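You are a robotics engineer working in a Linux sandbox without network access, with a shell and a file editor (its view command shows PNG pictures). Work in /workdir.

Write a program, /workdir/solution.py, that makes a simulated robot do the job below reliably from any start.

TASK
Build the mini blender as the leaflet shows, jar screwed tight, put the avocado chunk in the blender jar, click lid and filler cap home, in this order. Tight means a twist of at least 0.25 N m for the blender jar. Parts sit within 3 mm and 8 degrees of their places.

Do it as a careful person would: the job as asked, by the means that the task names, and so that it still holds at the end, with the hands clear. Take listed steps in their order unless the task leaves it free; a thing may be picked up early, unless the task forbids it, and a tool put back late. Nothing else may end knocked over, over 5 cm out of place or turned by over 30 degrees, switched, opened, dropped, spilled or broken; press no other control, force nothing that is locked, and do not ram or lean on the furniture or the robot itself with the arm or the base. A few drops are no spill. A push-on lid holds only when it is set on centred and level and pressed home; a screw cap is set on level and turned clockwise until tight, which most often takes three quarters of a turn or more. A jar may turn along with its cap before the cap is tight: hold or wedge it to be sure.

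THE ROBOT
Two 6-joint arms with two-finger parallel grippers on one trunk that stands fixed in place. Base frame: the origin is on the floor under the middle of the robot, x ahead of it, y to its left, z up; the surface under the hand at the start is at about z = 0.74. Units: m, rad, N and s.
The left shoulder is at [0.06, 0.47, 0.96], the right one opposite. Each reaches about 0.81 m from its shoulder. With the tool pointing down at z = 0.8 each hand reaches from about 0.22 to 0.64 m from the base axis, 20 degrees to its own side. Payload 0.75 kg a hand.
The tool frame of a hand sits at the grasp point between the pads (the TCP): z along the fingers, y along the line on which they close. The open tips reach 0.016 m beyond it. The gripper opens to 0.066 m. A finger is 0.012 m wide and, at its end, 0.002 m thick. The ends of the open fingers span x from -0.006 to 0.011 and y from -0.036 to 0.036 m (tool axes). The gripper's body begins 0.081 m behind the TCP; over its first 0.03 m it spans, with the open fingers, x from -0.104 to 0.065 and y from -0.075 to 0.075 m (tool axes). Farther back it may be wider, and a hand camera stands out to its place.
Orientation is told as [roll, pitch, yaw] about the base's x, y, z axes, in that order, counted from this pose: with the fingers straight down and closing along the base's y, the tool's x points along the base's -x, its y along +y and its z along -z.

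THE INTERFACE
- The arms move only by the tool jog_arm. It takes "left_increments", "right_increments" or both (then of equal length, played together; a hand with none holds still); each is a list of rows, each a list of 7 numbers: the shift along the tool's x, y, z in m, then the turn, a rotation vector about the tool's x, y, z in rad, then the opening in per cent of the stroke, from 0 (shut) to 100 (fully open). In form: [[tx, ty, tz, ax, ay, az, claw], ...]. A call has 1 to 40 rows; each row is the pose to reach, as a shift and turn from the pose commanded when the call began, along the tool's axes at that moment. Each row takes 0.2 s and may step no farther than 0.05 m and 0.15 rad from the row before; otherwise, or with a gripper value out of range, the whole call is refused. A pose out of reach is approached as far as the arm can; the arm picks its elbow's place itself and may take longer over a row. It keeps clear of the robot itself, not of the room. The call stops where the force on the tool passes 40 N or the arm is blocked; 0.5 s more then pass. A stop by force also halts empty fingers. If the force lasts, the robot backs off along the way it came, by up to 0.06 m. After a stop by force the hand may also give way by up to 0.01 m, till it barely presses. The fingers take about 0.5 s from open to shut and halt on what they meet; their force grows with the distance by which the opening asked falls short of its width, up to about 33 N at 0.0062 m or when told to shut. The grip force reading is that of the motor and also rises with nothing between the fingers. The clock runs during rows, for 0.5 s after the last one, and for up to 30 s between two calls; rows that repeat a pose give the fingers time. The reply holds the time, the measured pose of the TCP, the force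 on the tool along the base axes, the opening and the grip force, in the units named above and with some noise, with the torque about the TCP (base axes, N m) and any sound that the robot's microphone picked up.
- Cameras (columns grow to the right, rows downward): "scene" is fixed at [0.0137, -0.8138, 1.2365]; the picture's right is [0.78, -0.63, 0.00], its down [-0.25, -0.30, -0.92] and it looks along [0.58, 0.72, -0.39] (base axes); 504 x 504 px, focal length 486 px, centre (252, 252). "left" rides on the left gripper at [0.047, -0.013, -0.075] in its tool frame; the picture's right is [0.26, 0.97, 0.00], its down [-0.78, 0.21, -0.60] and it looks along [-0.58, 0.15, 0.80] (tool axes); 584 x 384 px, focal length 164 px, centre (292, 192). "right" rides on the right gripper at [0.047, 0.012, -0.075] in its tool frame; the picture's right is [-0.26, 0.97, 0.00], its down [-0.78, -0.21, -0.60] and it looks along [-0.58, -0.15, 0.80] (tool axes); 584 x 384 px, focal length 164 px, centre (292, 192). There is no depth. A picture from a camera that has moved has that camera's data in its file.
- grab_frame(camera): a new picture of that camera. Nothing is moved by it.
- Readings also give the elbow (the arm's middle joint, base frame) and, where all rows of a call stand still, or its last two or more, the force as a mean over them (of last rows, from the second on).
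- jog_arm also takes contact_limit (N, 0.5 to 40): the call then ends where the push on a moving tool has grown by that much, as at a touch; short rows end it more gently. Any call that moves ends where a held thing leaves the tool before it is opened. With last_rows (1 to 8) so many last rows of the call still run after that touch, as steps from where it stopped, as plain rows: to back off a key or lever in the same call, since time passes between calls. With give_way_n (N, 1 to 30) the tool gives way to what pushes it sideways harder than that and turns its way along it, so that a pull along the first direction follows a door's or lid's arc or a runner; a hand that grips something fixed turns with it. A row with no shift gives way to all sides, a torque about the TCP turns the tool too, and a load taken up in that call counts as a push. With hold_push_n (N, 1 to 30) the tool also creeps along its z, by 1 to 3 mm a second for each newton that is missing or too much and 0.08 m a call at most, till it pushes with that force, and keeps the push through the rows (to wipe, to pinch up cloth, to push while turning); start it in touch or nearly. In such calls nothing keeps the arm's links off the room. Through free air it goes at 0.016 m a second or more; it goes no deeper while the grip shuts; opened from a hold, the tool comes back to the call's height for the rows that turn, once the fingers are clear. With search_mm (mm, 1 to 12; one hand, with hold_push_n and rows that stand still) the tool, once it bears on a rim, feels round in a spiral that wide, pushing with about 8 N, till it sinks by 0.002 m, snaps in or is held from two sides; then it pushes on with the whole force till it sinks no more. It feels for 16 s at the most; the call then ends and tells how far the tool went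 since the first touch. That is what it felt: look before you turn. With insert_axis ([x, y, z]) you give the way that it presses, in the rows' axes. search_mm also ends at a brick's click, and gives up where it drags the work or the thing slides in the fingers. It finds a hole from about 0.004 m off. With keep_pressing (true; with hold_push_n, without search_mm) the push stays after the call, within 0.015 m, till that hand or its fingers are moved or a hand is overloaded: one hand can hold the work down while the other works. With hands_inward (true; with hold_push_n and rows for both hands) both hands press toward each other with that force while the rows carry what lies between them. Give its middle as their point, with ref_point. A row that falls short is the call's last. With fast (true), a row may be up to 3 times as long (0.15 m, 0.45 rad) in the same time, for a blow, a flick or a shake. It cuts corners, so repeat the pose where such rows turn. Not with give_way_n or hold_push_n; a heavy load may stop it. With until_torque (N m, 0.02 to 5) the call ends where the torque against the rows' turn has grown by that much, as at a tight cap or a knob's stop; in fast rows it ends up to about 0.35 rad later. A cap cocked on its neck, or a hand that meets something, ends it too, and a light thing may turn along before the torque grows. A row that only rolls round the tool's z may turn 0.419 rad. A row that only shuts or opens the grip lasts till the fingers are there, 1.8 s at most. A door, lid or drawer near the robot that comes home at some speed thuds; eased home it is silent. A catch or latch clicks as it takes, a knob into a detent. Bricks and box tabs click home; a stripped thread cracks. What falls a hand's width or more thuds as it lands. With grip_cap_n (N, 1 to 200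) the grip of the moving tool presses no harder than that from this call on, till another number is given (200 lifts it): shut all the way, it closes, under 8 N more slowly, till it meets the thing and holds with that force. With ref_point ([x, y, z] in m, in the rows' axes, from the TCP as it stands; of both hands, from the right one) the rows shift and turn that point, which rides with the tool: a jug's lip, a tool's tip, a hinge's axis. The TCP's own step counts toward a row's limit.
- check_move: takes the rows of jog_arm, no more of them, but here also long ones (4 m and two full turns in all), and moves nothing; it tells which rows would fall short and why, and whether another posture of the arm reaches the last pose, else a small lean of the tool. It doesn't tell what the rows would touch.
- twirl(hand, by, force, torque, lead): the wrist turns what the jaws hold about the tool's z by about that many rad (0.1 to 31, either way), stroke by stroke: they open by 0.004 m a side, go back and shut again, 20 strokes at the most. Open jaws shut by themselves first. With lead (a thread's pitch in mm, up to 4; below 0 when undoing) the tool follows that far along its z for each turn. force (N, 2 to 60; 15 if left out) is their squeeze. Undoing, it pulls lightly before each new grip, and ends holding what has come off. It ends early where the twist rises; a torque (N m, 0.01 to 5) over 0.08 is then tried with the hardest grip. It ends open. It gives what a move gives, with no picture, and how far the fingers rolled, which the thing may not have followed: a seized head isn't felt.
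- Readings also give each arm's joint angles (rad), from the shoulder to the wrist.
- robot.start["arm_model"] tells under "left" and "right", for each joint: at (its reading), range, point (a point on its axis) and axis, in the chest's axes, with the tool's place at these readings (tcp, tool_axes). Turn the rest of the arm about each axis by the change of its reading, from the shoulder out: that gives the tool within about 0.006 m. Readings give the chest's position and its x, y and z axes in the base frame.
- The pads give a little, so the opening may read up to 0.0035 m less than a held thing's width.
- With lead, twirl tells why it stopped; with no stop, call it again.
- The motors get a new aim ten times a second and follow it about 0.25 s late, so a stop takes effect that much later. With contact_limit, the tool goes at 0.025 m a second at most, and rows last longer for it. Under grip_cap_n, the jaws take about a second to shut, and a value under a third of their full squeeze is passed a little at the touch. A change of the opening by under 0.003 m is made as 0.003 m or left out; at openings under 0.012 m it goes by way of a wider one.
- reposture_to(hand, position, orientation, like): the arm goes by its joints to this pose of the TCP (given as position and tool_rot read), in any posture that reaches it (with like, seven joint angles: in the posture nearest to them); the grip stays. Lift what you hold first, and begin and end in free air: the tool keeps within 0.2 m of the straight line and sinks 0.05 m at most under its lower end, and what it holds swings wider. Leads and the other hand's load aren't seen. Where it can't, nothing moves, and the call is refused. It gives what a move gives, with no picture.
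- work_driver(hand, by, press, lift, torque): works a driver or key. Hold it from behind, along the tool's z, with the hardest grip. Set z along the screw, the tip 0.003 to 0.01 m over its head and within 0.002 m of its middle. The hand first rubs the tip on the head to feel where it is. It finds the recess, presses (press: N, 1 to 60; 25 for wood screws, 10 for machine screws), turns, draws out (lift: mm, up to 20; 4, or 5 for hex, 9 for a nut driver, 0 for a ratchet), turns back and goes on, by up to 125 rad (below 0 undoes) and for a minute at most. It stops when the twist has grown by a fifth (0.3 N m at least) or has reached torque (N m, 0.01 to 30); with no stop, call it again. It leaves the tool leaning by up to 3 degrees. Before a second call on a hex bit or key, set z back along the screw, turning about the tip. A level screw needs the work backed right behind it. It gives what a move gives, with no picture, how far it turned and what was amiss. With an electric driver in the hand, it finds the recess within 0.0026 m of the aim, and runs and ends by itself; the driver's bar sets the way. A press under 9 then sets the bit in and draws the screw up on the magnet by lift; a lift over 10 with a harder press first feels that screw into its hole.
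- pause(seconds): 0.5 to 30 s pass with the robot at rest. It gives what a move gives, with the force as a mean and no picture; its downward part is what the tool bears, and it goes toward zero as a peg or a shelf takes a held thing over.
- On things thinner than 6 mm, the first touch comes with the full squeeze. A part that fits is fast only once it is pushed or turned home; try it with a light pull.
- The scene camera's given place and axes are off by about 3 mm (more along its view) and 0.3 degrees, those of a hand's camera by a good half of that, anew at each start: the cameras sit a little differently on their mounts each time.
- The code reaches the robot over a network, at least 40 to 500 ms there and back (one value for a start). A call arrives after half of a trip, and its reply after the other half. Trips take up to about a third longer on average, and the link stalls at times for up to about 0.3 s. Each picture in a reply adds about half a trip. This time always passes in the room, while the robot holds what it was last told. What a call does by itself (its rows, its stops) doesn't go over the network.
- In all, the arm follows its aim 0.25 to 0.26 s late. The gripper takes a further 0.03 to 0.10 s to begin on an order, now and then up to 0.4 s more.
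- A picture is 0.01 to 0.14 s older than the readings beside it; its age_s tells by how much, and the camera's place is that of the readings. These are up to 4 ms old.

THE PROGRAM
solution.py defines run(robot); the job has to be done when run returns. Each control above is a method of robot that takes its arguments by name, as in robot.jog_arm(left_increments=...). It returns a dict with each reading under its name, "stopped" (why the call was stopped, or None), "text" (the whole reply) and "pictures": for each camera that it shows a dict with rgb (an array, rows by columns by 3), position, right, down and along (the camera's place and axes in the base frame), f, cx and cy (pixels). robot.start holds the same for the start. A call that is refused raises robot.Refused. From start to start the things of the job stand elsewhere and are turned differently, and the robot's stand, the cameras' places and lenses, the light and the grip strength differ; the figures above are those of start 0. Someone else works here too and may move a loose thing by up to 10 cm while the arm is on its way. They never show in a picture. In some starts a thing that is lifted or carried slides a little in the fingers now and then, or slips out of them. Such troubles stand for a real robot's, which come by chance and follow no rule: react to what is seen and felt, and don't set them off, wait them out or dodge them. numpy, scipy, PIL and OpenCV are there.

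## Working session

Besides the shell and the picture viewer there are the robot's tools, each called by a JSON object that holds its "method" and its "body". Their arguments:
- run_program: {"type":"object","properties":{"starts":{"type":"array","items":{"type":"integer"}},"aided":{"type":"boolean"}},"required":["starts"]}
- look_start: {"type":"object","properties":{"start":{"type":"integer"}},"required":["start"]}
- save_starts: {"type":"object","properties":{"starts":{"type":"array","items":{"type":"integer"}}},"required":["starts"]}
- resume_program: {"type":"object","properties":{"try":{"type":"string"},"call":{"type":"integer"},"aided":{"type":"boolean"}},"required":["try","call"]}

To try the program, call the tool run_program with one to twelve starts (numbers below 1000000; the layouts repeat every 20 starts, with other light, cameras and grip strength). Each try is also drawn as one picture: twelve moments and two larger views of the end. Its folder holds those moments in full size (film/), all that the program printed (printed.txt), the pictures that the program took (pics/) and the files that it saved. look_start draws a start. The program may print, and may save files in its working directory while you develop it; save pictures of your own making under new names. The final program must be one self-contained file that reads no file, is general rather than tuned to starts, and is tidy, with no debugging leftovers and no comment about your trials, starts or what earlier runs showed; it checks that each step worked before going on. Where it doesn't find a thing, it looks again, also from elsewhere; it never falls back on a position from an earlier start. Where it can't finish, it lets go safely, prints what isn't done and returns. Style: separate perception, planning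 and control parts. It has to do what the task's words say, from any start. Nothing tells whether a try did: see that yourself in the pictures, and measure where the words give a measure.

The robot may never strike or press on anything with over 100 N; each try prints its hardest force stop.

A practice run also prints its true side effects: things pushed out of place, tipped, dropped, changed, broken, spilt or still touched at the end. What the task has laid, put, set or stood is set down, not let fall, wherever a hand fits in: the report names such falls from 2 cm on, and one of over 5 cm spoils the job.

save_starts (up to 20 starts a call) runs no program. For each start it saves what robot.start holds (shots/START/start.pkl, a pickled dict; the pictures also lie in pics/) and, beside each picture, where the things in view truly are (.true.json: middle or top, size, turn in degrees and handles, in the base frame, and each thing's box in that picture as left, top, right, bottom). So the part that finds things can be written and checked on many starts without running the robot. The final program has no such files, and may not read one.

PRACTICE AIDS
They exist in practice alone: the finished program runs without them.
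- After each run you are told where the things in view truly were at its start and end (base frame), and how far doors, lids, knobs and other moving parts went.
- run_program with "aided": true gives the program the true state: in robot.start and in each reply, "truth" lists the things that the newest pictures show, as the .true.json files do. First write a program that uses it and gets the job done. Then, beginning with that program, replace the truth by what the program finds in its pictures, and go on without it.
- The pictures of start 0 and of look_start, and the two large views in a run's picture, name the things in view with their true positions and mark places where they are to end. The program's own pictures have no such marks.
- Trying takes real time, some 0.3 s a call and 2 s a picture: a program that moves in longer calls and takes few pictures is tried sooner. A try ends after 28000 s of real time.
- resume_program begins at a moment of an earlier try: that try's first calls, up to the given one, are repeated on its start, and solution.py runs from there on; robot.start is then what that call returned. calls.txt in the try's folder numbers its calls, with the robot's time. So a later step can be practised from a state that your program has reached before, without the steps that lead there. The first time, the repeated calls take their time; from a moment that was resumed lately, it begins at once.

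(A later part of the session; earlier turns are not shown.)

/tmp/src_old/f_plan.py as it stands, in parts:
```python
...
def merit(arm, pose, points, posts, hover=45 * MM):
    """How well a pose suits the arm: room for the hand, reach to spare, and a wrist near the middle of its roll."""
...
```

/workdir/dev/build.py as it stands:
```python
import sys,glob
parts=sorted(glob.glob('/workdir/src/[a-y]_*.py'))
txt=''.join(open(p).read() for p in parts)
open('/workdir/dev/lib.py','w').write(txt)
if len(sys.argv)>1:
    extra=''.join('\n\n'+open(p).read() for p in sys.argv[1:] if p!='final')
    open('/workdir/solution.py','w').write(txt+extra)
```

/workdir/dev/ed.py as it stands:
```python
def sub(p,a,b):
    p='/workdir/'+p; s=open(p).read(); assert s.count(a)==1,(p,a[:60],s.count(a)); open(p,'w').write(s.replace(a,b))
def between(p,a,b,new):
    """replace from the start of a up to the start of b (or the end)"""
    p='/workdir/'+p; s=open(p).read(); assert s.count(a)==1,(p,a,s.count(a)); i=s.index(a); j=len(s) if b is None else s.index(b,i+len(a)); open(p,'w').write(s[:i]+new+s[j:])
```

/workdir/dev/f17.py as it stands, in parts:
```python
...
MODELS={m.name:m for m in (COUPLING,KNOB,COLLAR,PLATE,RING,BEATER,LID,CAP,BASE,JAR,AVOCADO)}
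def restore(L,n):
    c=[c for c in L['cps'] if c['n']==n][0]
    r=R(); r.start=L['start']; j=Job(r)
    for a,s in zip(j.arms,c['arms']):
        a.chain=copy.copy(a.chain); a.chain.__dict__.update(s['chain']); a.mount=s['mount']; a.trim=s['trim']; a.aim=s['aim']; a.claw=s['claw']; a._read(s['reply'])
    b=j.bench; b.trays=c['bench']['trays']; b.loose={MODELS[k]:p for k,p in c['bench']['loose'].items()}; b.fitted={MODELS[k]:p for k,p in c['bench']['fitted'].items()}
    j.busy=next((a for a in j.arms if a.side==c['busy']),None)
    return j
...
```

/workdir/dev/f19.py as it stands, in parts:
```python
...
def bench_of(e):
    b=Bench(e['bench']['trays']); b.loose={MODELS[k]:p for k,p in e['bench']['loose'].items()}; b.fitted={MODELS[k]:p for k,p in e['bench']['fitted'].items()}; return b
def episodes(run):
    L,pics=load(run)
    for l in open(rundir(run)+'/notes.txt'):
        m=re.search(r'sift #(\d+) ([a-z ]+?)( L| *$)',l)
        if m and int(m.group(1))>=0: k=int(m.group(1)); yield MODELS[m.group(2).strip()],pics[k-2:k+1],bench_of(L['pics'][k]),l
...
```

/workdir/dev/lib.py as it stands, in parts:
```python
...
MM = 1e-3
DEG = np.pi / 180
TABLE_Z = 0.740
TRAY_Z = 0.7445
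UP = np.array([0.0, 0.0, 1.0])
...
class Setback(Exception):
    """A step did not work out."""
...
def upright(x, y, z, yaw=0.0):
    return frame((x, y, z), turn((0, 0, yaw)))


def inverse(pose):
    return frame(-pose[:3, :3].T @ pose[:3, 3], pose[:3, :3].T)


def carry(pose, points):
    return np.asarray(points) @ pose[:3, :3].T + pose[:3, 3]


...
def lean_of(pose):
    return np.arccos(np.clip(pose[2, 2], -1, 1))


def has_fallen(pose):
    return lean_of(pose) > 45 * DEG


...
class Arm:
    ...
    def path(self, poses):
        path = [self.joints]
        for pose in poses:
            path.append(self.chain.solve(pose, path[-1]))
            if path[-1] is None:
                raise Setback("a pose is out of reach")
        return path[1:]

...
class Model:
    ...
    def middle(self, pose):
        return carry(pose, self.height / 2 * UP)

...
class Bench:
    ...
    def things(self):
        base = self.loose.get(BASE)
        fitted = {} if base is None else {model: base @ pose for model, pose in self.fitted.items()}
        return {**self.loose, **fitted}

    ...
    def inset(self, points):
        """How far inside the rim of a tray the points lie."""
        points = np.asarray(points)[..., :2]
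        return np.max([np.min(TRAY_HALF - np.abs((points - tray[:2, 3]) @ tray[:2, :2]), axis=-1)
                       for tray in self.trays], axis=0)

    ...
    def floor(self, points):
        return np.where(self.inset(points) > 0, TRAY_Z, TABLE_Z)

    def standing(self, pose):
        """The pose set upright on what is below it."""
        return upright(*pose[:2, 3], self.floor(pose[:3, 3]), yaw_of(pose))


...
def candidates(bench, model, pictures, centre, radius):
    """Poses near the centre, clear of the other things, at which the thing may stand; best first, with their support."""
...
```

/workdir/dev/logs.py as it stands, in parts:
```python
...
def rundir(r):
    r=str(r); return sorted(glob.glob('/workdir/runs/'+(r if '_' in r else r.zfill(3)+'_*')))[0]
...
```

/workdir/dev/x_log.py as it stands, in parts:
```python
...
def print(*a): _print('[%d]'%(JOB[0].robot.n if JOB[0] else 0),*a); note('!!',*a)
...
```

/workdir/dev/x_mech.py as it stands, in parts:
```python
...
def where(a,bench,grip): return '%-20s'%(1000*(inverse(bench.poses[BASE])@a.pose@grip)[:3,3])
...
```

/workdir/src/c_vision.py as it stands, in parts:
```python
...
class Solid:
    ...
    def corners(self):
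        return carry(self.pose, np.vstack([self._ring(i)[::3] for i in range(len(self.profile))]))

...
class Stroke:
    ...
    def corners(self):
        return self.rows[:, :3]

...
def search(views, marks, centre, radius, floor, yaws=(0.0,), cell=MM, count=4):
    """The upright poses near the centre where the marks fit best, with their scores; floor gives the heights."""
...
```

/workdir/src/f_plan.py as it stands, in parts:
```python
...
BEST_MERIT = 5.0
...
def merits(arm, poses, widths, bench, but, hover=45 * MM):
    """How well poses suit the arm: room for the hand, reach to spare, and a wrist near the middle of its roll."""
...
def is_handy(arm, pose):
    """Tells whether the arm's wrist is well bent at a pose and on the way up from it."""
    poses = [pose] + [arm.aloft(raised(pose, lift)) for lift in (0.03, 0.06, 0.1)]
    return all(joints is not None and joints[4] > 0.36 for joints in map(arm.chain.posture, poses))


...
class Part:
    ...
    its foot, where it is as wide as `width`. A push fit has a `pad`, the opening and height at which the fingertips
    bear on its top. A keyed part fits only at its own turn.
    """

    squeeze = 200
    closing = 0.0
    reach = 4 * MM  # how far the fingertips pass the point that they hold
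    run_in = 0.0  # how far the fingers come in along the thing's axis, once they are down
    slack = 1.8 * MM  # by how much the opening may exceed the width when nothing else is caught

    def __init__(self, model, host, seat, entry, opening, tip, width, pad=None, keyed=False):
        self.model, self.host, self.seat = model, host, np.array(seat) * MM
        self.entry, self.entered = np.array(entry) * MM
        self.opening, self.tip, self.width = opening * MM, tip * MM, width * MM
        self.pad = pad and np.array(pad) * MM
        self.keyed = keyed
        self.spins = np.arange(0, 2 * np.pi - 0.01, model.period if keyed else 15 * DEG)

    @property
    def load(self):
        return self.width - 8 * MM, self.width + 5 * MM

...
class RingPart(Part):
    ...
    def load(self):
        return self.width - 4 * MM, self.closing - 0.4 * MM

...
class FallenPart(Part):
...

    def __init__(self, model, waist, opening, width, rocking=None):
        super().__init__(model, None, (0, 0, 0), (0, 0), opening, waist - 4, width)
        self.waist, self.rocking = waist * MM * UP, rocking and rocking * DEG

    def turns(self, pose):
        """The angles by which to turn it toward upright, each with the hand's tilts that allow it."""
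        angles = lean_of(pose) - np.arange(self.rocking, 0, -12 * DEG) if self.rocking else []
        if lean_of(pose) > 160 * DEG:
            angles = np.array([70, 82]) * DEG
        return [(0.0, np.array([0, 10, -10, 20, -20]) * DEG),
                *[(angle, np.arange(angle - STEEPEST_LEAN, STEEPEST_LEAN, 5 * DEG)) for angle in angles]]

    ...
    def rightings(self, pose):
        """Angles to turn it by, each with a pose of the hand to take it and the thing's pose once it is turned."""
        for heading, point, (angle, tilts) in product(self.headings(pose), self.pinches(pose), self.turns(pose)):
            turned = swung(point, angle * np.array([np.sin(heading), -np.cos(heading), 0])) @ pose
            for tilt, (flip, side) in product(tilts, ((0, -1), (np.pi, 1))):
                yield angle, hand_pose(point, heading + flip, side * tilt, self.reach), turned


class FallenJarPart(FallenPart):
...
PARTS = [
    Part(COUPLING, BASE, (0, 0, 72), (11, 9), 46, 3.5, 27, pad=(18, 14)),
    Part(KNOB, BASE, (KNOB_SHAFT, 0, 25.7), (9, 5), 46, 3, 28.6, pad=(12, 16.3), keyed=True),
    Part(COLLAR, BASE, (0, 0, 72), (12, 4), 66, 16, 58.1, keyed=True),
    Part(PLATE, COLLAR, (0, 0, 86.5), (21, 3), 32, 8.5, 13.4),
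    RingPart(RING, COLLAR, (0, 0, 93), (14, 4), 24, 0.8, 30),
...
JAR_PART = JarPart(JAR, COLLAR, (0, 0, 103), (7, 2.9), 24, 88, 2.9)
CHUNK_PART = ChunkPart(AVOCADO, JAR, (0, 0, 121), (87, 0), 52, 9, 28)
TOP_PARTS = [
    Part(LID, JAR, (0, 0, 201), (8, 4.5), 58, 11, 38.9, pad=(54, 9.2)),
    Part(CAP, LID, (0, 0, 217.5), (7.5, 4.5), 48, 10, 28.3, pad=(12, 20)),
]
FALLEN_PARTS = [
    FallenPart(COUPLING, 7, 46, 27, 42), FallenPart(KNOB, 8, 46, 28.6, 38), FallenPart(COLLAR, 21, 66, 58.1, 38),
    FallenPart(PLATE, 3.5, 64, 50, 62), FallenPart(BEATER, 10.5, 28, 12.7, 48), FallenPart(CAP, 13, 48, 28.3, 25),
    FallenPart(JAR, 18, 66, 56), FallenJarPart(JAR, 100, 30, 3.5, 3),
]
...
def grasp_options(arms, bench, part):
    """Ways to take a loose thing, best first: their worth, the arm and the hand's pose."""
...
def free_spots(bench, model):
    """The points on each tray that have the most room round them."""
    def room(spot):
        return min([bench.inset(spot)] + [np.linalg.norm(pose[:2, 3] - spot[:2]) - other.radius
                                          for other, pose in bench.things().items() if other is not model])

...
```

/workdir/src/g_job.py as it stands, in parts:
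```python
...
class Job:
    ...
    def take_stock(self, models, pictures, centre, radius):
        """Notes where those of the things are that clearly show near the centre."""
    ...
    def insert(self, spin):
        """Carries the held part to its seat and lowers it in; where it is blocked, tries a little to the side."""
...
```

View /tmp/a.png

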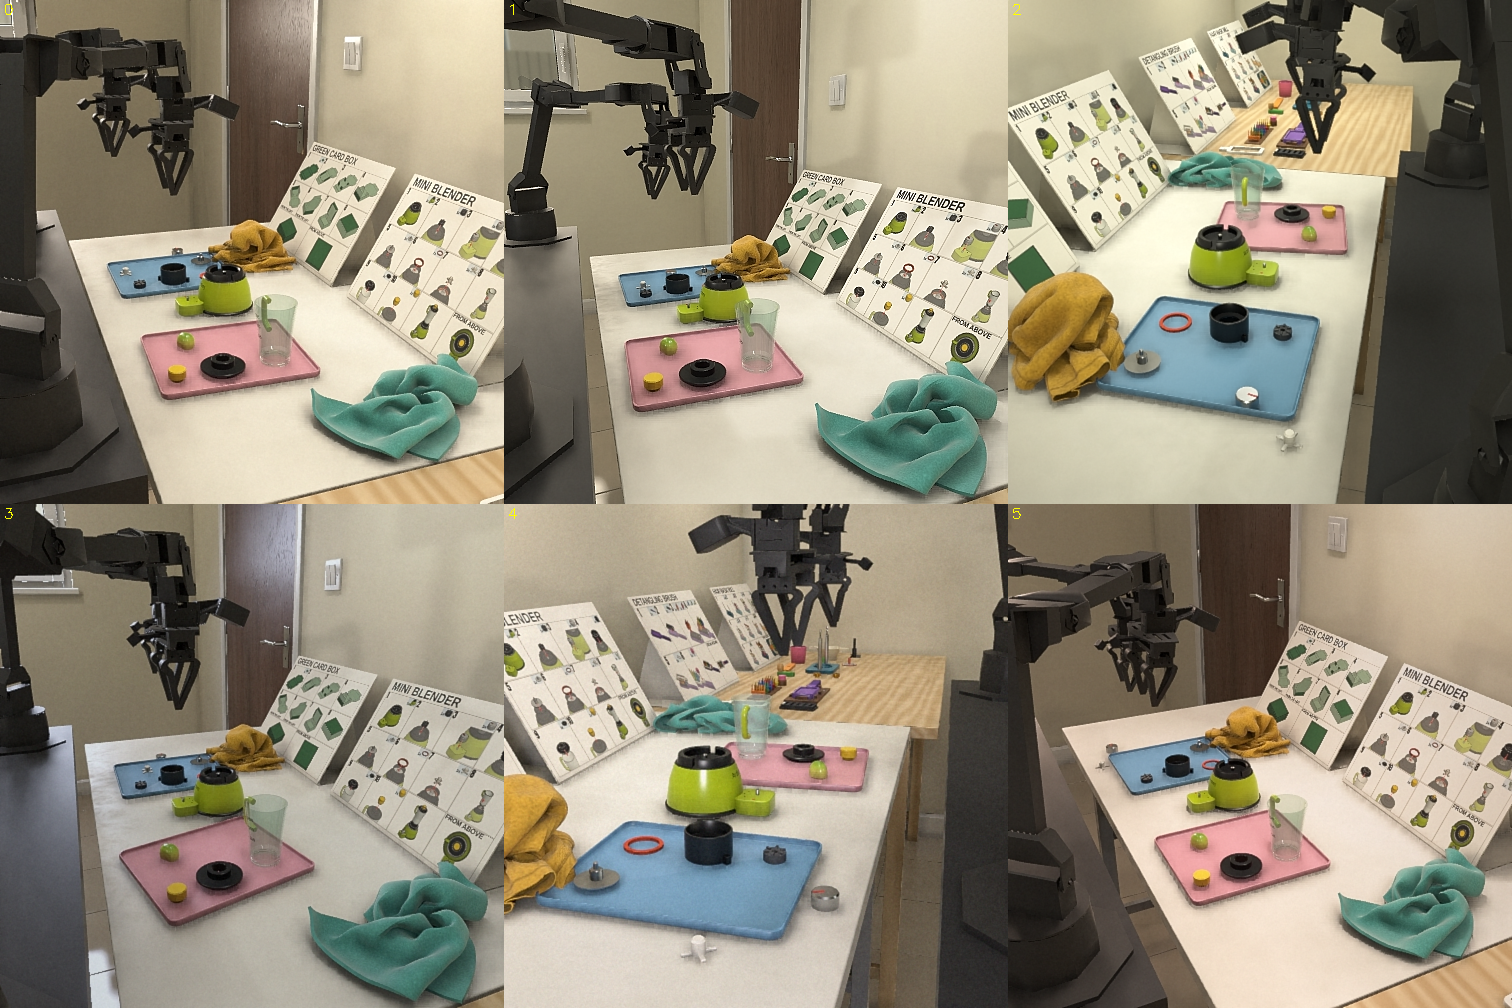

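```bash
cd /workdir; cp -r src backup/src_ctx9; grep -n "MARGIN" src/c_vision.py | head -3; cat > /tmp/e.py <<'E'
import sys; sys.path.insert(0,'/workdir/dev')
from ed import *
between('src/f_plan.py','def setting_options','def strain','''def righting_options(arms, bench, model, pose):
    """Ways to take a fallen thing: their worth, the angle to turn it by, the arm, the hand's pose, the kind of hold,
    and the thing's pose once it is turned."""
    options = []
    for arm, kind in product(arms, (kind for kind in FALLEN_PARTS if kind.model is model)):
        ways = list(kind.rightings(pose))
        worths = merits(arm, [way[1] for way in ways], (kind.opening, kind.width), bench, [model]) if ways else []
        options += [(worth, angle, arm, hand, kind, turned)
                    for worth, (angle, hand, turned) in zip(worths, ways) if worth > -np.inf]
    return options


def is_rightable(arms, bench, model, pose):
    """Tells whether a thing that lay at the pose could be taken, with room to spare, and turned toward upright."""
    return any(angle and worth > 3 and is_handy(arm, hand)
               for worth, angle, arm, hand, *_ in righting_options(arms, bench, model, pose))


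def setting_options(arms, bench, part):
    """Ways to take a thing, best first: their worth, the arm, the hand's pose, the kind of hold, its turned pose."""
    pose = bench.loose[part.model]
    if not has_fallen(pose):
        return [(*option, part, pose) for option in grasp_options(arms, bench, part)]
    options = [(worth + (BEST_MERIT + 2 * angle) * (angle > 0), *rest)
               for worth, angle, *rest in righting_options(arms, bench, part.model, pose)]
    return sorted(options, key=lambda option: -option[0])


def plan_setting(arms, bench, part):
    """The arm, the hand's pose and the kind of hold to take a thing, and a pose with room round it to set it down at.

    A thing that still lies on its side there has to lie so that it can be set upright next.
    """
    model, spots = part.model, free_spots(bench, part.model)
    best, plan = -np.inf, None
    for worth, arm, hand, kind, turned in setting_options(arms, bench, part) if spots else []:
        if worth + BEST_MERIT <= best + 1.5:
            break
        if not is_handy(arm, hand):
            continue
        footed = model.footed(turned[:3, :3])
        places = [upright(*spot, yaw) @ footed for spot in spots for yaw in np.arange(0, 360, 20) * DEG]
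        ends = [place @ inverse(bench.loose[model]) @ hand for place in places]
        gaps = bench.room(np.array([carry(place, model.corners[::2]) for place in places]), [model]).min(1)
        totals = worth + merits(arm, ends, (kind.release, kind.width), bench, [model])
        totals += np.where(gaps > 5 * MM, np.minimum(gaps / (6 * MM) - 2, 0), -np.inf)
        for k in np.argsort(-totals):
            if totals[k] <= best:
                break
            if is_handy(arm, ends[k]) and (lean_of(turned) < 70 * DEG or is_rightable(arms, bench, model, places[k])):
                best, plan = totals[k], (arm, hand, kind, places[k])
    if plan is None:
        raise Setback("no arm can take it")
    return plan


''')
between('src/g_job.py','    def take_stock','    def look_over','''    def take_stock(self, models, pictures, centre, radius):
        """Notes where those of the things are that clearly show near the centre; one that has leapt must show more."""
        near = [picture for picture in pictures if np.linalg.norm(picture.pose[:2, 3] - centre[:2]) < 0.25]
        for model in models:
            for pose, support in candidates(self.bench, model, near, centre, radius)[:1]:
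                leap = np.linalg.norm((pose - self.bench.loose.get(model, pose))[:2, 3]) > 0.03
                if support > (min(1.3 * model.sure, 0.8) if leap else model.sure):
                    self.bench.loose[model] = pose
                    self.bench.lost.discard(model)

''')
E
python3 /tmp/e.py; python3 dev/build.py dev/x_log.py; cd dev; cat > f20.py <<'E'
from f19 import *
from f17 import restore
import time
np.set_printoptions(precision=3,suppress=True,linewidth=200)
PART={p.model:p for p in PARTS+TOP_PARTS+[JAR_PART,CHUNK_PART]}
for run in sys.argv[1:]:
  L,pics=load(run); j=restore(L,L['cps'][1]['n']); lines=open(rundir(run)+'/notes.txt').read().split('\n'); seen={}
  for i,l in enumerate(lines):
    if 'setting' in l:
        m=re.search(r'see #(\d+) ([a-z ]+?) \d',[x for x in lines[i:] if 'see #' in x][0]); k=int(m.group(1)); mod=MODELS[m.group(2)]
        seen[mod]=seen.get(mod,0)+1
        if seen[mod]>3: continue
        b=bench_of(L['pics'][k]); t=time.time()
        try:
            arm,hand,kind,place=plan_setting(j.arms,b,PART[mod]); s='%s %s L%.0f>%.0f %s dir %.0f'%(arm.side,type(kind).__name__,lean_of(b.loose[mod])/DEG,lean_of(place)/DEG,place[:2,3],np.arctan2(place[1,2],place[0,2])/DEG%360)
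            if lean_of(place)>70*DEG and lean_of(b.loose[mod])<160*DEG:
                b.loose[mod]=place; arm,hand,kind,place=plan_setting(j.arms,b,PART[mod]); s+=' then L%.0f'%(lean_of(place)/DEG)
        except Setback as e: s='FAIL %s'%e
        print(run,k,mod.name,'|',re.sub(r' +',' ',l.split('setting')[1])[:60],'|',s,'%.1fs'%(time.time()-t))
E
python3 f20.py $(cd ../runs; grep -l setting 04[3-8]*/notes.txt | cut -d/ -f1)
```

```text
119:    MARGIN = 12 * MM
134:        self.low = self.profile[:, 1].min() - self.MARGIN
136:        inside = cv2.fillPoly(np.zeros(cells.max(0)[::-1] + int(self.MARGIN / self.CELL), np.uint8), [cells], 1)
047_start71 39 speed knob |  left FallenPart t18>52 L175>111 [369.7 180.3 763.7] | left FallenPart L175>111 [0.458 0.252] dir 341 1.2s
047_start71 47 speed knob |  left FallenPart t46>42 L90>2 [366.1 173.8 745. ] | left FallenPart L90>2 [0.366 0.174] dir 225 0.4s
047_start73 46 spindle plate |  left FallenPart t10>10 L135>135 [438.7 271.3 767.4] | left FallenPart L135>135 [0.422 0.272] dir 328 then L62 0.6s
047_start73 54 spindle plate |  left FallenPart t46>52 L136>38 [442.8 316.1 756.1] | left FallenPart L136>38 [0.443 0.316] dir 5 0.6s
047_start76 31 speed knob |  left FallenPart t28>42 L176>110 [393.7 314.1 763.5] | left FallenPart L176>110 [0.392 0.312] dir 126 1.4s
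047_start76 39 speed knob |  left FallenPart t9>42 L89>38 [391.7 315.9 753.7] | left FallenPart L89>38 [0.392 0.316] dir 150 0.6s
048_start75 92 blender jar |  right FallenPart t0>0 L85>85 [ 516.3 -198.6 772.8] | right FallenPart L85>85 [ 0.457 -0.158] dir 300 then L3 0.8s
048_start75 100 blender jar |  right FallenPart t20>20 L86>86 [ 536.1 -224.3 774. ] | right FallenPart L86>86 [ 0.475 -0.151] dir 280 then L3 0.4s
048_start75 108 blender jar |  right FallenPart t20>20 L86>86 [ 535.7 -225.4 774.5] | right FallenPart L86>86 [ 0.476 -0.151] dir 279 then L3 0.4s
048_start79 48 speed knob |  left FallenPart t4>52 L86>38 [430. 297.8 753.6] | left FallenPart L86>38 [0.43  0.298] dir 306 0.4s
```

```bash
cd /workdir/dev; cat > f23.py <<'E'
from f19 import *
from f17 import restore
import time,collections
rng=np.random.default_rng(int(sys.argv[1]))
PART={p.model:p for p in PARTS+TOP_PARTS+[JAR_PART,CHUNK_PART]}
res=collections.defaultdict(list)
for run in sys.argv[2:]:
  L,pics=load(run)
  for c in L['cps']:
    mod=MODELS.get(c['name'][8:])
    if mod is None or not mod.falls or c['name']=='Look over the table' or mod.name not in c['bench']['loose']: continue
    j=restore(L,c['n']); b=j.bench; P0=b.loose[mod]
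    for fi,fall in enumerate(mod.falls):
        for _ in range(50):
            xy=P0[:2,3]+rng.normal(0,0.04,2); P=upright(*xy,b.floor(np.r_[xy,0]),rng.uniform(0,7))@fall
            if b.room(carry(P,mod.corners),[mod]).min()>MM and xy[0]>b.trays[0][0,3]-0.12: break
        b.loose[mod]=P; n=0
        try:
            while has_fallen(b.loose[mod]) and n<6:
                arm,hand,kind,place=plan_setting(j.arms,b,PART[mod]); n+=1; l=lean_of(place)
                if l<70*DEG and abs(l-lean_of(b.loose[mod]))>DEG: b.loose[mod]=b.standing(place)
                elif abs(l-lean_of(b.loose[mod]))>DEG:
                    f=min(mod.falls,key=lambda f:abs(lean_of(f)-l)); b.loose[mod]=upright(*mod.middle(place)[:2],TRAY_Z,np.arctan2(place[1,2],place[0,2]))@f
                else: b.loose[mod]=place
        except Setback: n=-n-1
        res[(mod.name,round(lean_of(fall)/DEG))].append(n)
for k,v in res.items(): print(k,v)
E
time python3 f23.py 0 $(cd ../runs; ls -d 044_* | head -8)
```

```text
('drive coupling', 90) [1, 1, 1, 1, 1, 1, 1, 1]
('drive coupling', 180) [2, 2, 2, 2, 2, 2, 2, 2]
('speed knob', 90) [1, 1, 1, 1, 1, 1, 1, 2]
('speed knob', 180) [2, 2, 2, 2, 2, 2, 2, 2]
('jar collar', 90) [1, 1, 1, 1, 1, 1, 1, 1]
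('jar collar', 180) [2, 2, 2, 2, 2, 2, 2, 2]
('spindle plate', 139) [1, 1, 2, 1, 1, 2, 2, 1]
('beater', 122) [1, 1, 1, -1, 1, 2, 1]
('blender jar', 85) [1, 1, 2, 1, 2, 2, 2, 1, 1, 2, 2, 2, 2, 1, 2, 2]
('blender jar', 56) [1, 1, 1, 1, 1, 1, 1, 1]
('filler cap', 90) [1, 1, 1, 1, 6, 1, 1]
('filler cap', 180) [2, 2, 2, 2, 2, 2, 2]
real	1m6.006s
user	1m7.648s
sys	0m1.887s
```

```bash
cd /workdir/dev; sed -e 's/^                if l<70\*DEG and/                if n>2: print(run,mod.name,arm.side,"tilt %.0f"%(180-lean_of(hand)\/DEG),l\/DEG,1000*place[:2,3],np.arctan2(place[1,2],place[0,2])\/DEG,[(round(w,1),round(a\/DEG),round(180-lean_of(h)\/DEG),is_handy(r,h)) for w,a,r,h,*_ in righting_options(j.arms,b,mod,b.loose[mod]) if a],1000*np.array(free_spots(b,mod))[:,:2].ravel())\n&/' f23.py > f24.py; python3 f24.py 0 $(cd ../runs; ls -d 044_* | head -8) | grep 044 | head -2
```

```text
044_start65 filler cap right tilt 20 90.0 [ 378.1 -124.2] -131.43323265377998 [(np.float64(5.0), 65, 13, True), (np.float64(5.0), 65, 18, True), (np.float64(5.0), 65, 23, False), (np.float64(5.0), 65, 28, False), (np.float64(5.0), 65, 33, False), (np.float64(5.0), 65, 38, False), (np.float64(5.0), 65, 43, False), (np.float64(5.0), 65, 48, False), (np.float64(5.0), 77, 25, False), (np.float64(5.0), 77, 30, False), (np.float64(5.0), 77, 35, False), (np.float64(5.0), 77, 40, False), (np.float64(5.0), 77, 45, False), (np.float64(5.0), 77, 50, False), (np.float64(5.0), 89, 37, False), (np.float64(5.0), 89, 42, False), (np.float64(5.0), 89, 47, False), (np.float64(5.0), 89, 52, False)] [ 376.9  295.3  436.9  295.2  396.9  295.3  416.9  295.2  431.4 -134.2  371.5 -131.7  391.5 -132.5  411.5 -133.4]
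044_start65 filler cap right tilt 20 90.0 [ 378.1 -124.2] -131.43323265377998 [(np.float64(5.0), 65, 13, True), (np.float64(5.0), 65, 18, True), (np.float64(5.0), 65, 23, False), (np.float64(5.0), 65, 28, False), (np.float64(5.0), 65, 33, False), (np.float64(5.0), 65, 38, False), (np.float64(5.0), 65, 43, False), (np.float64(5.0), 65, 48, False), (np.float64(5.0), 77, 25, False), (np.float64(5.0), 77, 30, False), (np.float64(5.0), 77, 35, False), (np.float64(5.0), 77, 40, False), (np.float64(5.0), 77, 45, False), (np.float64(5.0), 77, 50, False), (np.float64(5.0), 89, 37, False), (np.float64(5.0), 89, 42, False), (np.float64(5.0), 89, 47, False), (np.float64(5.0), 89, 52, False)] [ 376.9  295.3  436.9  295.2  396.9  295.3  416.9  295.2  431.4 -134.2  371.5 -131.7  391.5 -132.5  411.5 -133.4]
```

```bash
cd /workdir; cat > /tmp/e.py <<'E'
import sys; sys.path.insert(0,'/workdir/dev')
from ed import *
between('src/f_plan.py','def free_spots','def righting_options','''def free_spots(bench, model):
    """Points on each tray, some way apart, that have the most room round them."""
    def room(spot):
        return min([bench.inset(spot)] + [np.linalg.norm(pose[:2, 3] - spot[:2]) - other.radius
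                                          for other, pose in bench.things().items() if other is not model])

    grid = [(x, y, TRAY_Z - TABLE_Z) for x in np.arange(-0.09, 0.05, 0.02) for y in np.arange(-0.075, 0.08, 0.025)]
    spots = []
    for tray in bench.trays:
        free = sorted((spot for spot in carry(tray, grid) if room(spot) > model.radius + 15 * MM), key=room)
        for _ in range(6):
            spots += free[-1:]
            free = [spot for spot in free if np.linalg.norm(spot - free[-1]) > 30 * MM]
    return spots


''')
E
python3 /tmp/e.py; python3 dev/build.py dev/x_log.py; cd dev; (python3 f23.py 0 $(cd ../runs; ls -d 044_* | head -8) > /tmp/o1 &  python3 f23.py 1 $(cd ../runs; ls -d 043_* | head -8) > /tmp/o2; wait); cat /tmp/o1 /tmp/o2;  python3 f20.py 048_start75
```

```text
('drive coupling', 90) [1, 1, 1, 1, 1, 1, 1, 1]
('drive coupling', 180) [2, 2, 2, 2, 2, 2, 2, 2]
('speed knob', 90) [1, 1, 1, 1, 1, 1, 1, 2]
('speed knob', 180) [2, 2, 2, 2, 2, 2, 2, 2]
('jar collar', 90) [1, 1, 1, 1, 1, 1, 1, 1]
('jar collar', 180) [2, 2, 2, 2, 2, 2, 2, 2]
('spindle plate', 139) [1, 1, 2, 1, 1, 2, 2, 1]
('beater', 122) [1, 1, 1, -1, 1, 2, 1]
('blender jar', 85) [1, 1, 2, 1, 2, 2, 2, 1, 1, 2, 2, 2, 2, 1, 2, 2]
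('blender jar', 56) [1, 1, 1, 1, 1, 1, 1, 1]
('filler cap', 90) [1, 1, 1, 1, 6, 1, 1]
('filler cap', 180) [2, 2, 2, 2, 2, 2, 2]
('drive coupling', 90) [1, 1, 1, 1, 1, 1, -1, 1]
('drive coupling', 180) [2, 2, 2, 2, 2, 2, 2, 2]
('speed knob', 90) [1, 2, 1, 1, 1, 1, 1, 1]
('speed knob', 180) [2, 3, 2, 2, 2, 2, -1, 2]
('jar collar', 90) [1, 1, 1, 1, 1, 1, 1, 1]
('jar collar', 180) [2, 2, 2, 2, 2, 2, 2, 2]
('spindle plate', 139) [1, 1, 1, 1, 1, 1, -1, 1]
('beater', 122) [1, 2, 2, 1, 1, 1, 1, 1]
('blender jar', 85) [1, 2, 2, 2, 1, 1, 2, 1, 1, 1, -1, 2, 2, 1, -1, -1]
('blender jar', 56) [1, 1, 1, 1, 6, 1, 1, 1]
('filler cap', 90) [1, 1, 1, 6, 1, 1, 6, 1]
('filler cap', 180) [2, 2, 2, 2, 2, 2, 2, 2]
048_start75 92 blender jar |  right FallenPart t0>0 L85>85 [ 516.3 -198.6 772.8] | right FallenPart L85>85 [ 0.539 -0.18 ] dir 180 then L3 0.5s
048_start75 100 blender jar |  right FallenPart t20>20 L86>86 [ 536.1 -224.3 774. ] | right FallenPart L86>86 [ 0.454 -0.126] dir 260 then L3 0.5s
048_start75 108 blender jar |  right FallenPart t20>20 L86>86 [ 535.7 -225.4 774.5] | right FallenPart L86>86 [ 0.476 -0.151] dir 279 then L3 0.3s
```

```bash
cd /workdir; cat > /tmp/e.py <<'E'
import sys; sys.path.insert(0,'/workdir/dev')
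from ed import *
between('src/f_plan.py','def righting_options','def strain','''def righting_options(arms, bench, model, pose):
    """Ways to take a fallen thing, best first: their worth, the arm, the hand's pose, the kind of hold, and the thing's
    pose once it is turned. One that turns it is worth more than the best merit."""
    options = []
    for arm, kind in product(arms, (kind for kind in FALLEN_PARTS if kind.model is model)):
        ways = list(kind.rightings(pose))
        worths = merits(arm, [way[1] for way in ways], (kind.opening, kind.width), bench, [model]) if ways else []
        options += [(worth + (BEST_MERIT + 2 * angle) * (angle > 0), arm, hand, kind, turned)
                    for worth, (angle, hand, turned) in zip(worths, ways) if worth > -np.inf]
    return sorted(options, key=lambda option: -option[0])


def is_rightable(arms, bench, model, pose):
    """Tells whether a thing that lay at the pose could be taken, with room to spare, and turned toward upright."""
    options = [option for option in righting_options(arms, bench, model, pose) if option[0] > 2 * BEST_MERIT]
    return any(settings(arms, bench, model, pose, options))


def settings(arms, bench, model, pose, options):
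    """Ever better pairs of a way to take a thing and a place with room round it to set it down at.

    A thing that still lies on its side there has to lie so that it can be set upright next.
    """
    best, spots = -np.inf, free_spots(bench, model) if options else []
    for worth, arm, hand, kind, turned in options if spots else []:
        if worth + BEST_MERIT <= best + 1.5:
            break
        if not is_handy(arm, hand):
            continue
        footed = model.footed(turned[:3, :3])
        places = [upright(*spot, yaw) @ footed for spot in spots for yaw in np.arange(0, 360, 20) * DEG]
        ends = [place @ inverse(pose) @ hand for place in places]
        gaps = bench.room(np.array([carry(place, model.corners[::2]) for place in places]), [model]).min(1)
        totals = worth + merits(arm, ends, (kind.release, kind.width), bench, [model])
        totals += np.where(gaps > 5 * MM, np.minimum(gaps / (6 * MM) - 2, 0), -np.inf)
        for k in np.argsort(-totals)[:60]:
            if totals[k] > best and is_handy(arm, ends[k]):
                if lean_of(turned) < 70 * DEG or is_rightable(arms, bench, model, places[k]):
                    best = totals[k]
                    yield arm, hand, kind, places[k]


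def plan_setting(arms, bench, part):
    """The arm, the hand's pose and the kind of hold to take a thing, and the pose to set it down at."""
    model, pose = part.model, bench.loose[part.model]
    if has_fallen(pose):
        options = righting_options(arms, bench, model, pose)
    else:
        options = [(*option, part, pose) for option in grasp_options(arms, bench, part)]
    plans = list(settings(arms, bench, model, pose, options))
    if not plans:
        raise Setback("no arm can take it")
    return plans[-1]


''')
E
python3 /tmp/e.py; python3 dev/build.py dev/x_log.py; cd dev; sed -i 's/^        b.loose\[mod\]=P; n=0/        b.loose[mod]=P; n=0; t0=time.time()/; s/^        res\[(mod.name.*/&\n        if time.time()-t0>8 or n<0 or n>3: print(run,mod.name,round(lean_of(fall)\/DEG),n,"%.0fs"%(time.time()-t0),1000*P[:2,3],"room %.0f"%(1000*b.room(carry(P,mod.corners),[mod]).min()),len(righting_options(j.arms,b,mod,P)))/' f23.py; time (python3 f23.py 0 $(cd ../runs; ls -d 044_* | head -8) > /tmp/o1 &  python3 f23.py 1 $(cd ../runs; ls -d 043_* | head -8) > /tmp/o2; wait); cat /tmp/o1 /tmp/o2;  python3 f20.py 048_start75
```

```text
044_start63 beater 122 -1 0s [347.6 477.7] room 1 0
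('drive coupling', 90) [1, 1, 1, 1, 1, 1, 1, 1]
('drive coupling', 180) [2, 2, 2, 2, 2, 2, 2, 2]
('speed knob', 90) [1, 1, 1, 1, 1, 1, 1, 2]
('speed knob', 180) [2, 2, 2, 2, 2, 2, 2, 2]
('jar collar', 90) [1, 1, 1, 1, 1, 1, 1, 1]
('jar collar', 180) [2, 2, 2, 2, 2, 2, 2, 2]
('spindle plate', 139) [1, 1, 2, 1, 1, 2, 2, 1]
('beater', 122) [1, 1, 1, -1, 1, 2, 1]
('blender jar', 85) [1, 1, 2, 1, 2, 2, 2, 1, 1, 2, 2, 2, 2, 1, 2, 2]
('blender jar', 56) [1, 1, 1, 1, 1, 1, 1, 1]
('filler cap', 90) [1, 1, 1, 1, 2, 1, 1]
('filler cap', 180) [2, 2, 2, 2, 2, 2, 2]
043_start53 blender jar 56 6 1s [ 583.9 -306.6] room 12 8
043_start54 blender jar 85 -1 0s [598.7 -52.9] room 4 3
043_start55 drive coupling 90 -1 0s [395.9 113.3] room 11 0
043_start55 speed knob 180 -1 1s [336.6 289.5] room 3 0
043_start55 spindle plate 139 -1 0s [641.7 239.3] room 12 0
043_start58 blender jar 85 -1 1s [ 528.8 -125.6] room 1 4
043_start58 blender jar 85 -1 1s [503.3 -85.8] room 5 4
('drive coupling', 90) [1, 1, 1, 1, 1, 1, -1, 1]
('drive coupling', 180) [2, 2, 2, 2, 2, 2, 2, 2]
('speed knob', 90) [1, 2, 1, 1, 1, 1, 1, 1]
('speed knob', 180) [2, 2, 2, 2, 2, 2, -1, 2]
('jar collar', 90) [1, 1, 1, 1, 1, 1, 1, 1]
('jar collar', 180) [2, 2, 2, 2, 2, 2, 2, 2]
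('spindle plate', 139) [1, 1, 1, 1, 1, 1, -1, 1]
('beater', 122) [1, 2, 2, 1, 1, 1, 1, 1]
('blender jar', 85) [1, 2, 2, 2, 1, 1, 2, 1, 1, 1, -1, 2, 2, 1, -1, -1]
('blender jar', 56) [1, 1, 1, 1, 6, 1, 1, 1]
('filler cap', 90) [1, 1, 1, 2, 1, 1, 2, 1]
('filler cap', 180) [2, 2, 2, 2, 2, 2, 2, 2]
048_start75 92 blender jar |  right FallenPart t0>0 L85>85 [ 516.3 -198.6 772.8] | right FallenPart L85>85 [ 0.539 -0.18 ] dir 180 then L3 0.7s
048_start75 100 blender jar |  right FallenPart t20>20 L86>86 [ 536.1 -224.3 774. ] | right FallenPart L86>86 [ 0.454 -0.126] dir 260 then L3 0.7s
048_start75 108 blender jar |  right FallenPart t20>20 L86>86 [ 535.7 -225.4 774.5] | right FallenPart L86>86 [ 0.476 -0.151] dir 279 then L3 0.5s
real	1m43.961s
user	3m15.496s
sys	0m3.615s
```

```bash
cd /workdir; cat > /tmp/e.py <<'E'
import sys; sys.path.insert(0,'/workdir/dev')
from ed import *
f='src/f_plan.py'
sub(f,"if lean_of(turned) < 70 * DEG or is_rightable","if lean_of(turned) < kind.rocking + DEG or is_rightable")
sub(f,"    slack = 1.8 * MM  # by how much the opening may exceed the width when nothing else is caught\n","    slack = 1.8 * MM  # by how much the opening may exceed the width when nothing else is caught\n    rocking = 90 * DEG  # the lean from which it comes to stand when it is let go\n")
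sub(f,"width, rocking=None):","width, rocking=0):")
sub(f,"waist * MM * UP, rocking and rocking * DEG","waist * MM * UP, rocking * DEG")
sub(f,"np.arange(self.rocking, 0, -12 * DEG) if self.rocking else []","np.arange(self.rocking, 0, -12 * DEG)")
E
python3 /tmp/e.py; python3 dev/build.py dev/x_log.py; cd dev; cat >> f23.py <<'E'
E
sed -e 's/^        if time.time()-t0>8 or n<0 or n>3: print.*/&\n        if n<0 and mod is JAR:\n            import lib; print(1000*np.array(free_spots(b,mod))[:,:2].ravel(),{m.name:1000*p[:2,3] for m,p in b.loose.items()}); o=righting_options(j.arms,b,mod,P); print([(round(w,1),a.side,type(k).__name__,is_handy(a,h)) for w,a,h,k,t in o]); sv=lib.is_rightable; lib.is_rightable=lambda *a:True; print(len(list(settings(j.arms,b,mod,P,o)))); lib.is_rightable=sv/' f23.py > f24.py;  python3 f24.py 1 $(cd ../runs; ls -d 043_* | head -8) | grep -A3 jar
```

```text
043_start54 blender jar 85 -1 0s [598.7 -52.9] room 4 3
[458.6 296.7 418.6 296.7 438.6 271.7 438.6 321.7 478.6 271.7 478.6 321.7 496.  -80.1] {'blender base': array([361.2,  53.3]), 'blender jar': array([598.7, -52.9]), 'jar lid': array([ 427.7, -181.1]), 'filler cap': array([ 347.8, -192.1]), 'avocado chunk': array([386.6, -75.6])}
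[(np.float64(12.9), 'right', 'FallenJarPart', False), (np.float64(12.9), 'right', 'FallenJarPart', False), (np.float64(12.9), 'right', 'FallenJarPart', False)]
0
043_start55 drive coupling 90 -1 0s [395.9 113.3] room 11 0
--
043_start58 blender jar 85 -1 1s [ 528.8 -125.6] room 1 4
[513.4 297.2 473.4 297.1 493.3 322.1 533.5 272.3 493.5 272.1 533.3 322.3 518.8 -77.7] {'blender base': array([413. ,  58.9]), 'blender jar': array([ 528.8, -125.6]), 'jar lid': array([ 445.7, -175.2]), 'filler cap': array([ 365.7, -182.7]), 'avocado chunk': array([409.5, -68.5])}
[(np.float64(4.8), 'right', 'FallenPart', True), (np.float64(4.8), 'right', 'FallenPart', True), (np.float64(4.3), 'right', 'FallenPart', True), (np.float64(4.3), 'right', 'FallenPart', True)]
1
043_start58 blender jar 85 -1 1s [503.3 -85.8] room 5 4
[513.4 297.2 473.4 297.1 493.3 322.1 533.5 272.3 493.5 272.1 533.3 322.3 518.8 -77.7] {'blender base': array([413. ,  58.9]), 'blender jar': array([503.3, -85.8]), 'jar lid': array([ 445.7, -175.2]), 'filler cap': array([ 365.7, -182.7]), 'avocado chunk': array([409.5, -68.5])}
[(np.float64(4.7), 'right', 'FallenPart', True), (np.float64(4.7), 'right', 'FallenPart', True), (np.float64(4.3), 'right', 'FallenPart', True), (np.float64(4.3), 'right', 'FallenPart', True)]
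1
('drive coupling', 90) [1, 1, 1, 1, 1, 1, -1, 1]
--
('jar collar', 90) [1, 1, 1, 1, 1, 1, 1, 1]
('jar collar', 180) [2, 2, 2, 2, 2, 2, 2, 2]
('spindle plate', 139) [1, 1, 1, 1, 1, 1, -1, 1]
('beater', 122) [1, 2, 2, 1, 1, 1, 1, 1]
('blender jar', 85) [1, 2, 2, 2, 1, 1, 2, 1, 1, 1, -1, 2, 2, 1, -1, -1]
('blender jar', 56) [1, 1, 1, 1, 2, 1, 1, 1]
('filler cap', 90) [1, 1, 1, 2, 1, 1, 2, 1]
('filler cap', 180) [2, 2, 2, 2, 2, 2, 2, 2]
```

```bash
cd /workdir; cat > /tmp/e.py <<'E'
import sys; sys.path.insert(0,'/workdir/dev')
from ed import *
between('src/f_plan.py','    spots = []\n    for tray in bench.trays:','def righting_options','''    spots = []
    for tray in bench.trays:
        free = [spot for spot in carry(tray, grid) if room(spot) > model.radius + 10 * MM]
        for _ in free[:7]:
            spots.append(max(free, key=lambda spot: min([room(spot), *(np.linalg.norm(spot - s) for s in spots)])))
    return spots


''')
E
python3 /tmp/e.py; python3 dev/build.py dev/x_log.py; cd dev; time (python3 f23.py 2 $(cd ../runs; ls -d 044_* | head -8) > /tmp/o1 &  python3 f23.py 1 $(cd ../runs; ls -d 043_* | head -8) > /tmp/o2; wait); cat /tmp/o1 /tmp/o2
```

```text
044_start61 drive coupling 180 -1 1s [392.8 197.6] room 2 0
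044_start67 beater 122 -1 0s [310.3 276.9] room 3 0
('drive coupling', 90) [1, 1, 1, 1, 1, 1, 1, 1]
('drive coupling', 180) [2, -1, 2, 2, 2, 2, 2, 2]
('speed knob', 90) [1, 1, 1, 1, 1, 1, 1, 1]
('speed knob', 180) [2, 2, 2, 2, 2, 2, 2, 2]
('jar collar', 90) [1, 1, 1, 1, 1, 1, 1, 1]
('jar collar', 180) [2, 2, 2, 2, 2, 2, 2, 2]
('spindle plate', 139) [1, 1, 1, 1, 1, 1, 1, 2]
('beater', 122) [2, 1, 1, 2, 2, 2, -1]
('blender jar', 85) [1, 2, 2, 2, 1, 2, 2, 1, 1, 1, 2, 2, 2, 2, 1, 2]
('blender jar', 56) [1, 1, 1, 2, 1, 1, 2, 1]
('filler cap', 90) [1, 1, 1, 1, 1, 1, 1]
('filler cap', 180) [2, 2, 2, 2, 2, 2, 2]
043_start54 blender jar 85 -1 0s [598.7 -52.9] room 4 3
043_start55 drive coupling 90 -1 0s [395.9 113.3] room 11 0
043_start55 speed knob 180 -1 1s [336.6 289.5] room 3 0
043_start55 spindle plate 139 -1 0s [641.7 239.3] room 12 0
043_start58 blender jar 85 -1 7s [503.3 -85.8] room 5 4
('drive coupling', 90) [1, 1, 1, 1, 1, 1, -1, 1]
('drive coupling', 180) [2, 2, 2, 2, 2, 2, 2, 2]
('speed knob', 90) [1, 2, 1, 1, 1, 1, 1, 1]
('speed knob', 180) [2, 2, 2, 2, 2, 2, -1, 2]
('jar collar', 90) [1, 1, 1, 1, 1, 1, 1, 1]
('jar collar', 180) [2, 2, 2, 2, 2, 2, 2, 2]
('spindle plate', 139) [1, 1, 1, 1, 1, 1, -1, 1]
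('beater', 122) [1, 2, 2, 1, 1, 1, 1, 1]
('blender jar', 85) [1, 2, 2, 2, 1, 1, 2, 1, 1, 1, -1, 2, 2, 1, 2, -1]
('blender jar', 56) [1, 1, 1, 1, 2, 1, 1, 1]
('filler cap', 90) [1, 1, 1, 2, 1, 1, 2, 1]
('filler cap', 180) [2, 2, 2, 2, 2, 2, 2, 2]
real	2m3.516s
user	3m38.691s
sys	0m3.273s
```

```bash
cd /workdir; cat src/a_geometry.py; awk 'length>120{print FILENAME": "FNR": "length}' src/*.py
```

```text
"""Builds the mini blender, puts the avocado in and closes it.

The file has four parts: geometry, control (arms), perception (hand cameras) and planning (the job).
Lengths are in m and angles in rad unless a name or a comment says otherwise.
"""
import copy
from functools import partial
from itertools import product

import cv2
import numpy as np
from scipy.spatial import cKDTree
from scipy.spatial.transform import Rotation

MM = 1e-3
DEG = np.pi / 180
TABLE_Z = 0.740
TRAY_Z = 0.7445
UP = np.array([0.0, 0.0, 1.0])
FINGERS_DOWN = np.diag([-1.0, 1.0, -1.0])
LONGEST_STRETCH = 0.596
TIP = np.array([2.9, 0.0, 16.0]) * MM  # the middle of the fingertips, in the tool's axes
TIP_HALF_WIDTH = 4.7 * MM


class Setback(Exception):
    """A step did not work out."""


class Slip(Setback):
    """A thing has left the fingers."""


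class Awkward(Setback):
    """A thing cannot be taken to its place from how it lies."""


# ======================================================================================
# Geometry
# ======================================================================================

def turn(vector):
    return cv2.Rodrigues(np.asarray(vector, float))[0]


def turn_vector(matrix):
    return Rotation.from_matrix(matrix[:3, :3]).as_rotvec()


def frame(point=(0, 0, 0), axes=None):
    pose = np.eye(4)
    pose[:3, 3] = point
    if axes is not None:
        pose[:3, :3] = axes
    return pose


def upright(x, y, z, yaw=0.0):
    return frame((x, y, z), turn((0, 0, yaw)))


def inverse(pose):
    return frame(-pose[:3, :3].T @ pose[:3, 3], pose[:3, :3].T)


def carry(pose, points):
    return np.asarray(points) @ pose[:3, :3].T + pose[:3, 3]


def nudged(pose, twist):
    """The pose shifted and turned about its own origin, along the outer axes."""
    return frame(pose[:3, 3] + twist[:3], turn(twist[3:]) @ pose[:3, :3])


def swung(point, vector):
    """The motion that turns about a point."""
    return frame(point, turn(vector)) @ frame(-point)


def twist_between(start, end):
    return np.r_[end[:3, 3] - start[:3, 3], turn_vector(end[:3, :3] @ start[:3, :3].T)]


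def raised(pose, height):
    return frame(pose[:3, 3] + height * UP, pose[:3, :3])


def yaw_of(pose):
    return np.arctan2(pose[1, 0] - pose[0, 1], pose[0, 0] + pose[1, 1])


def lean_of(pose):
    return np.arccos(np.clip(pose[2, 2], -1, 1))


def has_fallen(pose):
    return lean_of(pose) > 45 * DEG


def wrap(angle, period=2 * np.pi):
    return (angle + period / 2) % period - period / 2


def unit(vectors):
    return vectors / (np.linalg.norm(vectors, axis=-1, keepdims=True) + 1e-12)


def tool_axes(heading, tilt):
    """Fingers that lean toward the heading and close along a level line across it."""
    return turn((0, 0, heading)) @ turn((0, -tilt, 0)) @ FINGERS_DOWN


class Chain:
    """Kinematics of one arm."""

    JOINTS = [0, 1, 3, 4, 5, 6]

    def __init__(self, model, chest):
        self.home = np.array(model["at"])[self.JOINTS]
        self.limits = np.array(model["range"])[self.JOINTS]
        self.points = np.array(model["point"])[self.JOINTS] + chest
        self.axes = unit(np.array(model["axis"])[self.JOINTS])
        axes = Rotation.from_matrix(np.array(model["tool_axes"]).T).as_matrix()
        self.tool = frame(np.array(model["tcp"]) + chest, axes)

    @property
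    def shoulder(self):
        return self.points[1]

    def adjusted(self, stand, offsets):
        """The chain on a displaced stand, with offsets added to its joint readings."""
        chain = copy.copy(self)
        chain.home, chain.tool = self.home - offsets, stand @ self.tool
        chain.points, chain.axes = carry(stand, self.points), self.axes @ stand[:3, :3].T
        return chain

    def _walk(self, joints):
        pose, axes, points = np.eye(4), [], []
        for axis, point, angle in zip(self.axes, self.points, joints - self.home):
            axes.append(pose[:3, :3] @ axis)
            points.append(carry(pose, point))
            step = turn(axis * angle)
            pose = pose @ frame(point - step @ point, step)
        return pose @ self.tool, np.array(axes), np.array(points)

    def pose(self, joints):
        return self._walk(joints)[0]

    def jacobian(self, joints):
        pose, axes, points = self._walk(joints)
        return np.vstack([np.cross(axes, pose[:3, 3] - points).T, axes.T])

    def solve(self, target, joints):
        """The joint angles near the given ones that reach the target, or None."""
        joints = np.array(joints, float)
        for _ in range(40):
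            error = twist_between(self.pose(joints), target)
            if np.abs(error).max() < 1e-6:
                return joints
            slope = self.jacobian(joints)
            step = np.linalg.solve(slope.T @ slope + 1e-7 * np.eye(6), slope.T @ error)
            joints += step * min(1.0, 0.3 / np.abs(step).max())
        return None

    def blend(self, joints, pose, spreads=(0.6e-3, 0.25 * MM, 0.8e-3)):
        """A compromise of joint angles and a tool pose, given the spreads of angle, place and turn."""
        weights = 1 / np.repeat(spreads[1:], 3)
        slope = self.jacobian(joints) * weights[:, None]
        error = twist_between(self.pose(joints), pose) * weights
        return joints + np.linalg.solve(slope.T @ slope + np.eye(6) / spreads[0] ** 2, slope.T @ error)

    def weight_torques(self, joints):
        """Roughly what the arm's weight asks of the shoulder and the elbow (N m), zero for the other joints."""
        pose, axes, points = self._walk(joints)
        centres = np.array([(points[1] + points[2]) / 2, (points[2] + points[4]) / 2, carry(pose, (0, 0, -0.11))])
        weights = np.outer([8.0, 9.0, 9.0], -UP)
        torques = np.zeros(6)
        for k in (1, 2):
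            torques[k] = axes[k] @ np.cross(centres[k - 1:] - points[k], weights[k - 1:]).sum(0)
        return torques

    def stretch(self, target):
        """How far the wrist is from the shoulder with the tool at the target."""
        length = np.linalg.norm(self.tool[:3, 3] - self.points[4])
        return np.linalg.norm(carry(target, (0, 0, -length)) - self.shoulder)

    def posture(self, target):
        """Elbow-up joint angles for the target, clear of the limits and of a straight wrist, or None."""
        if self.stretch(target) > LONGEST_STRETCH:
            return None
        seed = self.home.copy()
        now, wanted = self.tool[:3, 3] - self.shoulder, target[:3, 3] - self.shoulder
        seed[0] += self.axes[0, 2] * wrap(np.arctan2(wanted[1], wanted[0]) - np.arctan2(now[1], now[0]))
        seed[5] = wrap(seed[5] + self.axes[5, 2] * yaw_of(target @ inverse(self.pose(seed))))
        joints = self.solve(target, seed)
        if joints is None:
            return None
        joints[5] = wrap(joints[5])
        free = np.all((joints > self.limits[:, 0] + 0.1) & (joints < self.limits[:, 1] - 0.1))
        return joints if free and joints[4] > 0.3 else None
src/c_vision.py: 439: 121
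src/e_scene.py: 199: 121
src/e_scene.py: 239: 121
src/f_plan.py: 66: 121
src/g_job.py: 40: 122
src/g_job.py: 173: 124
src/g_job.py: 184: 121
src/g_job.py: 403: 124
src/g_job.py: 567: 121
```

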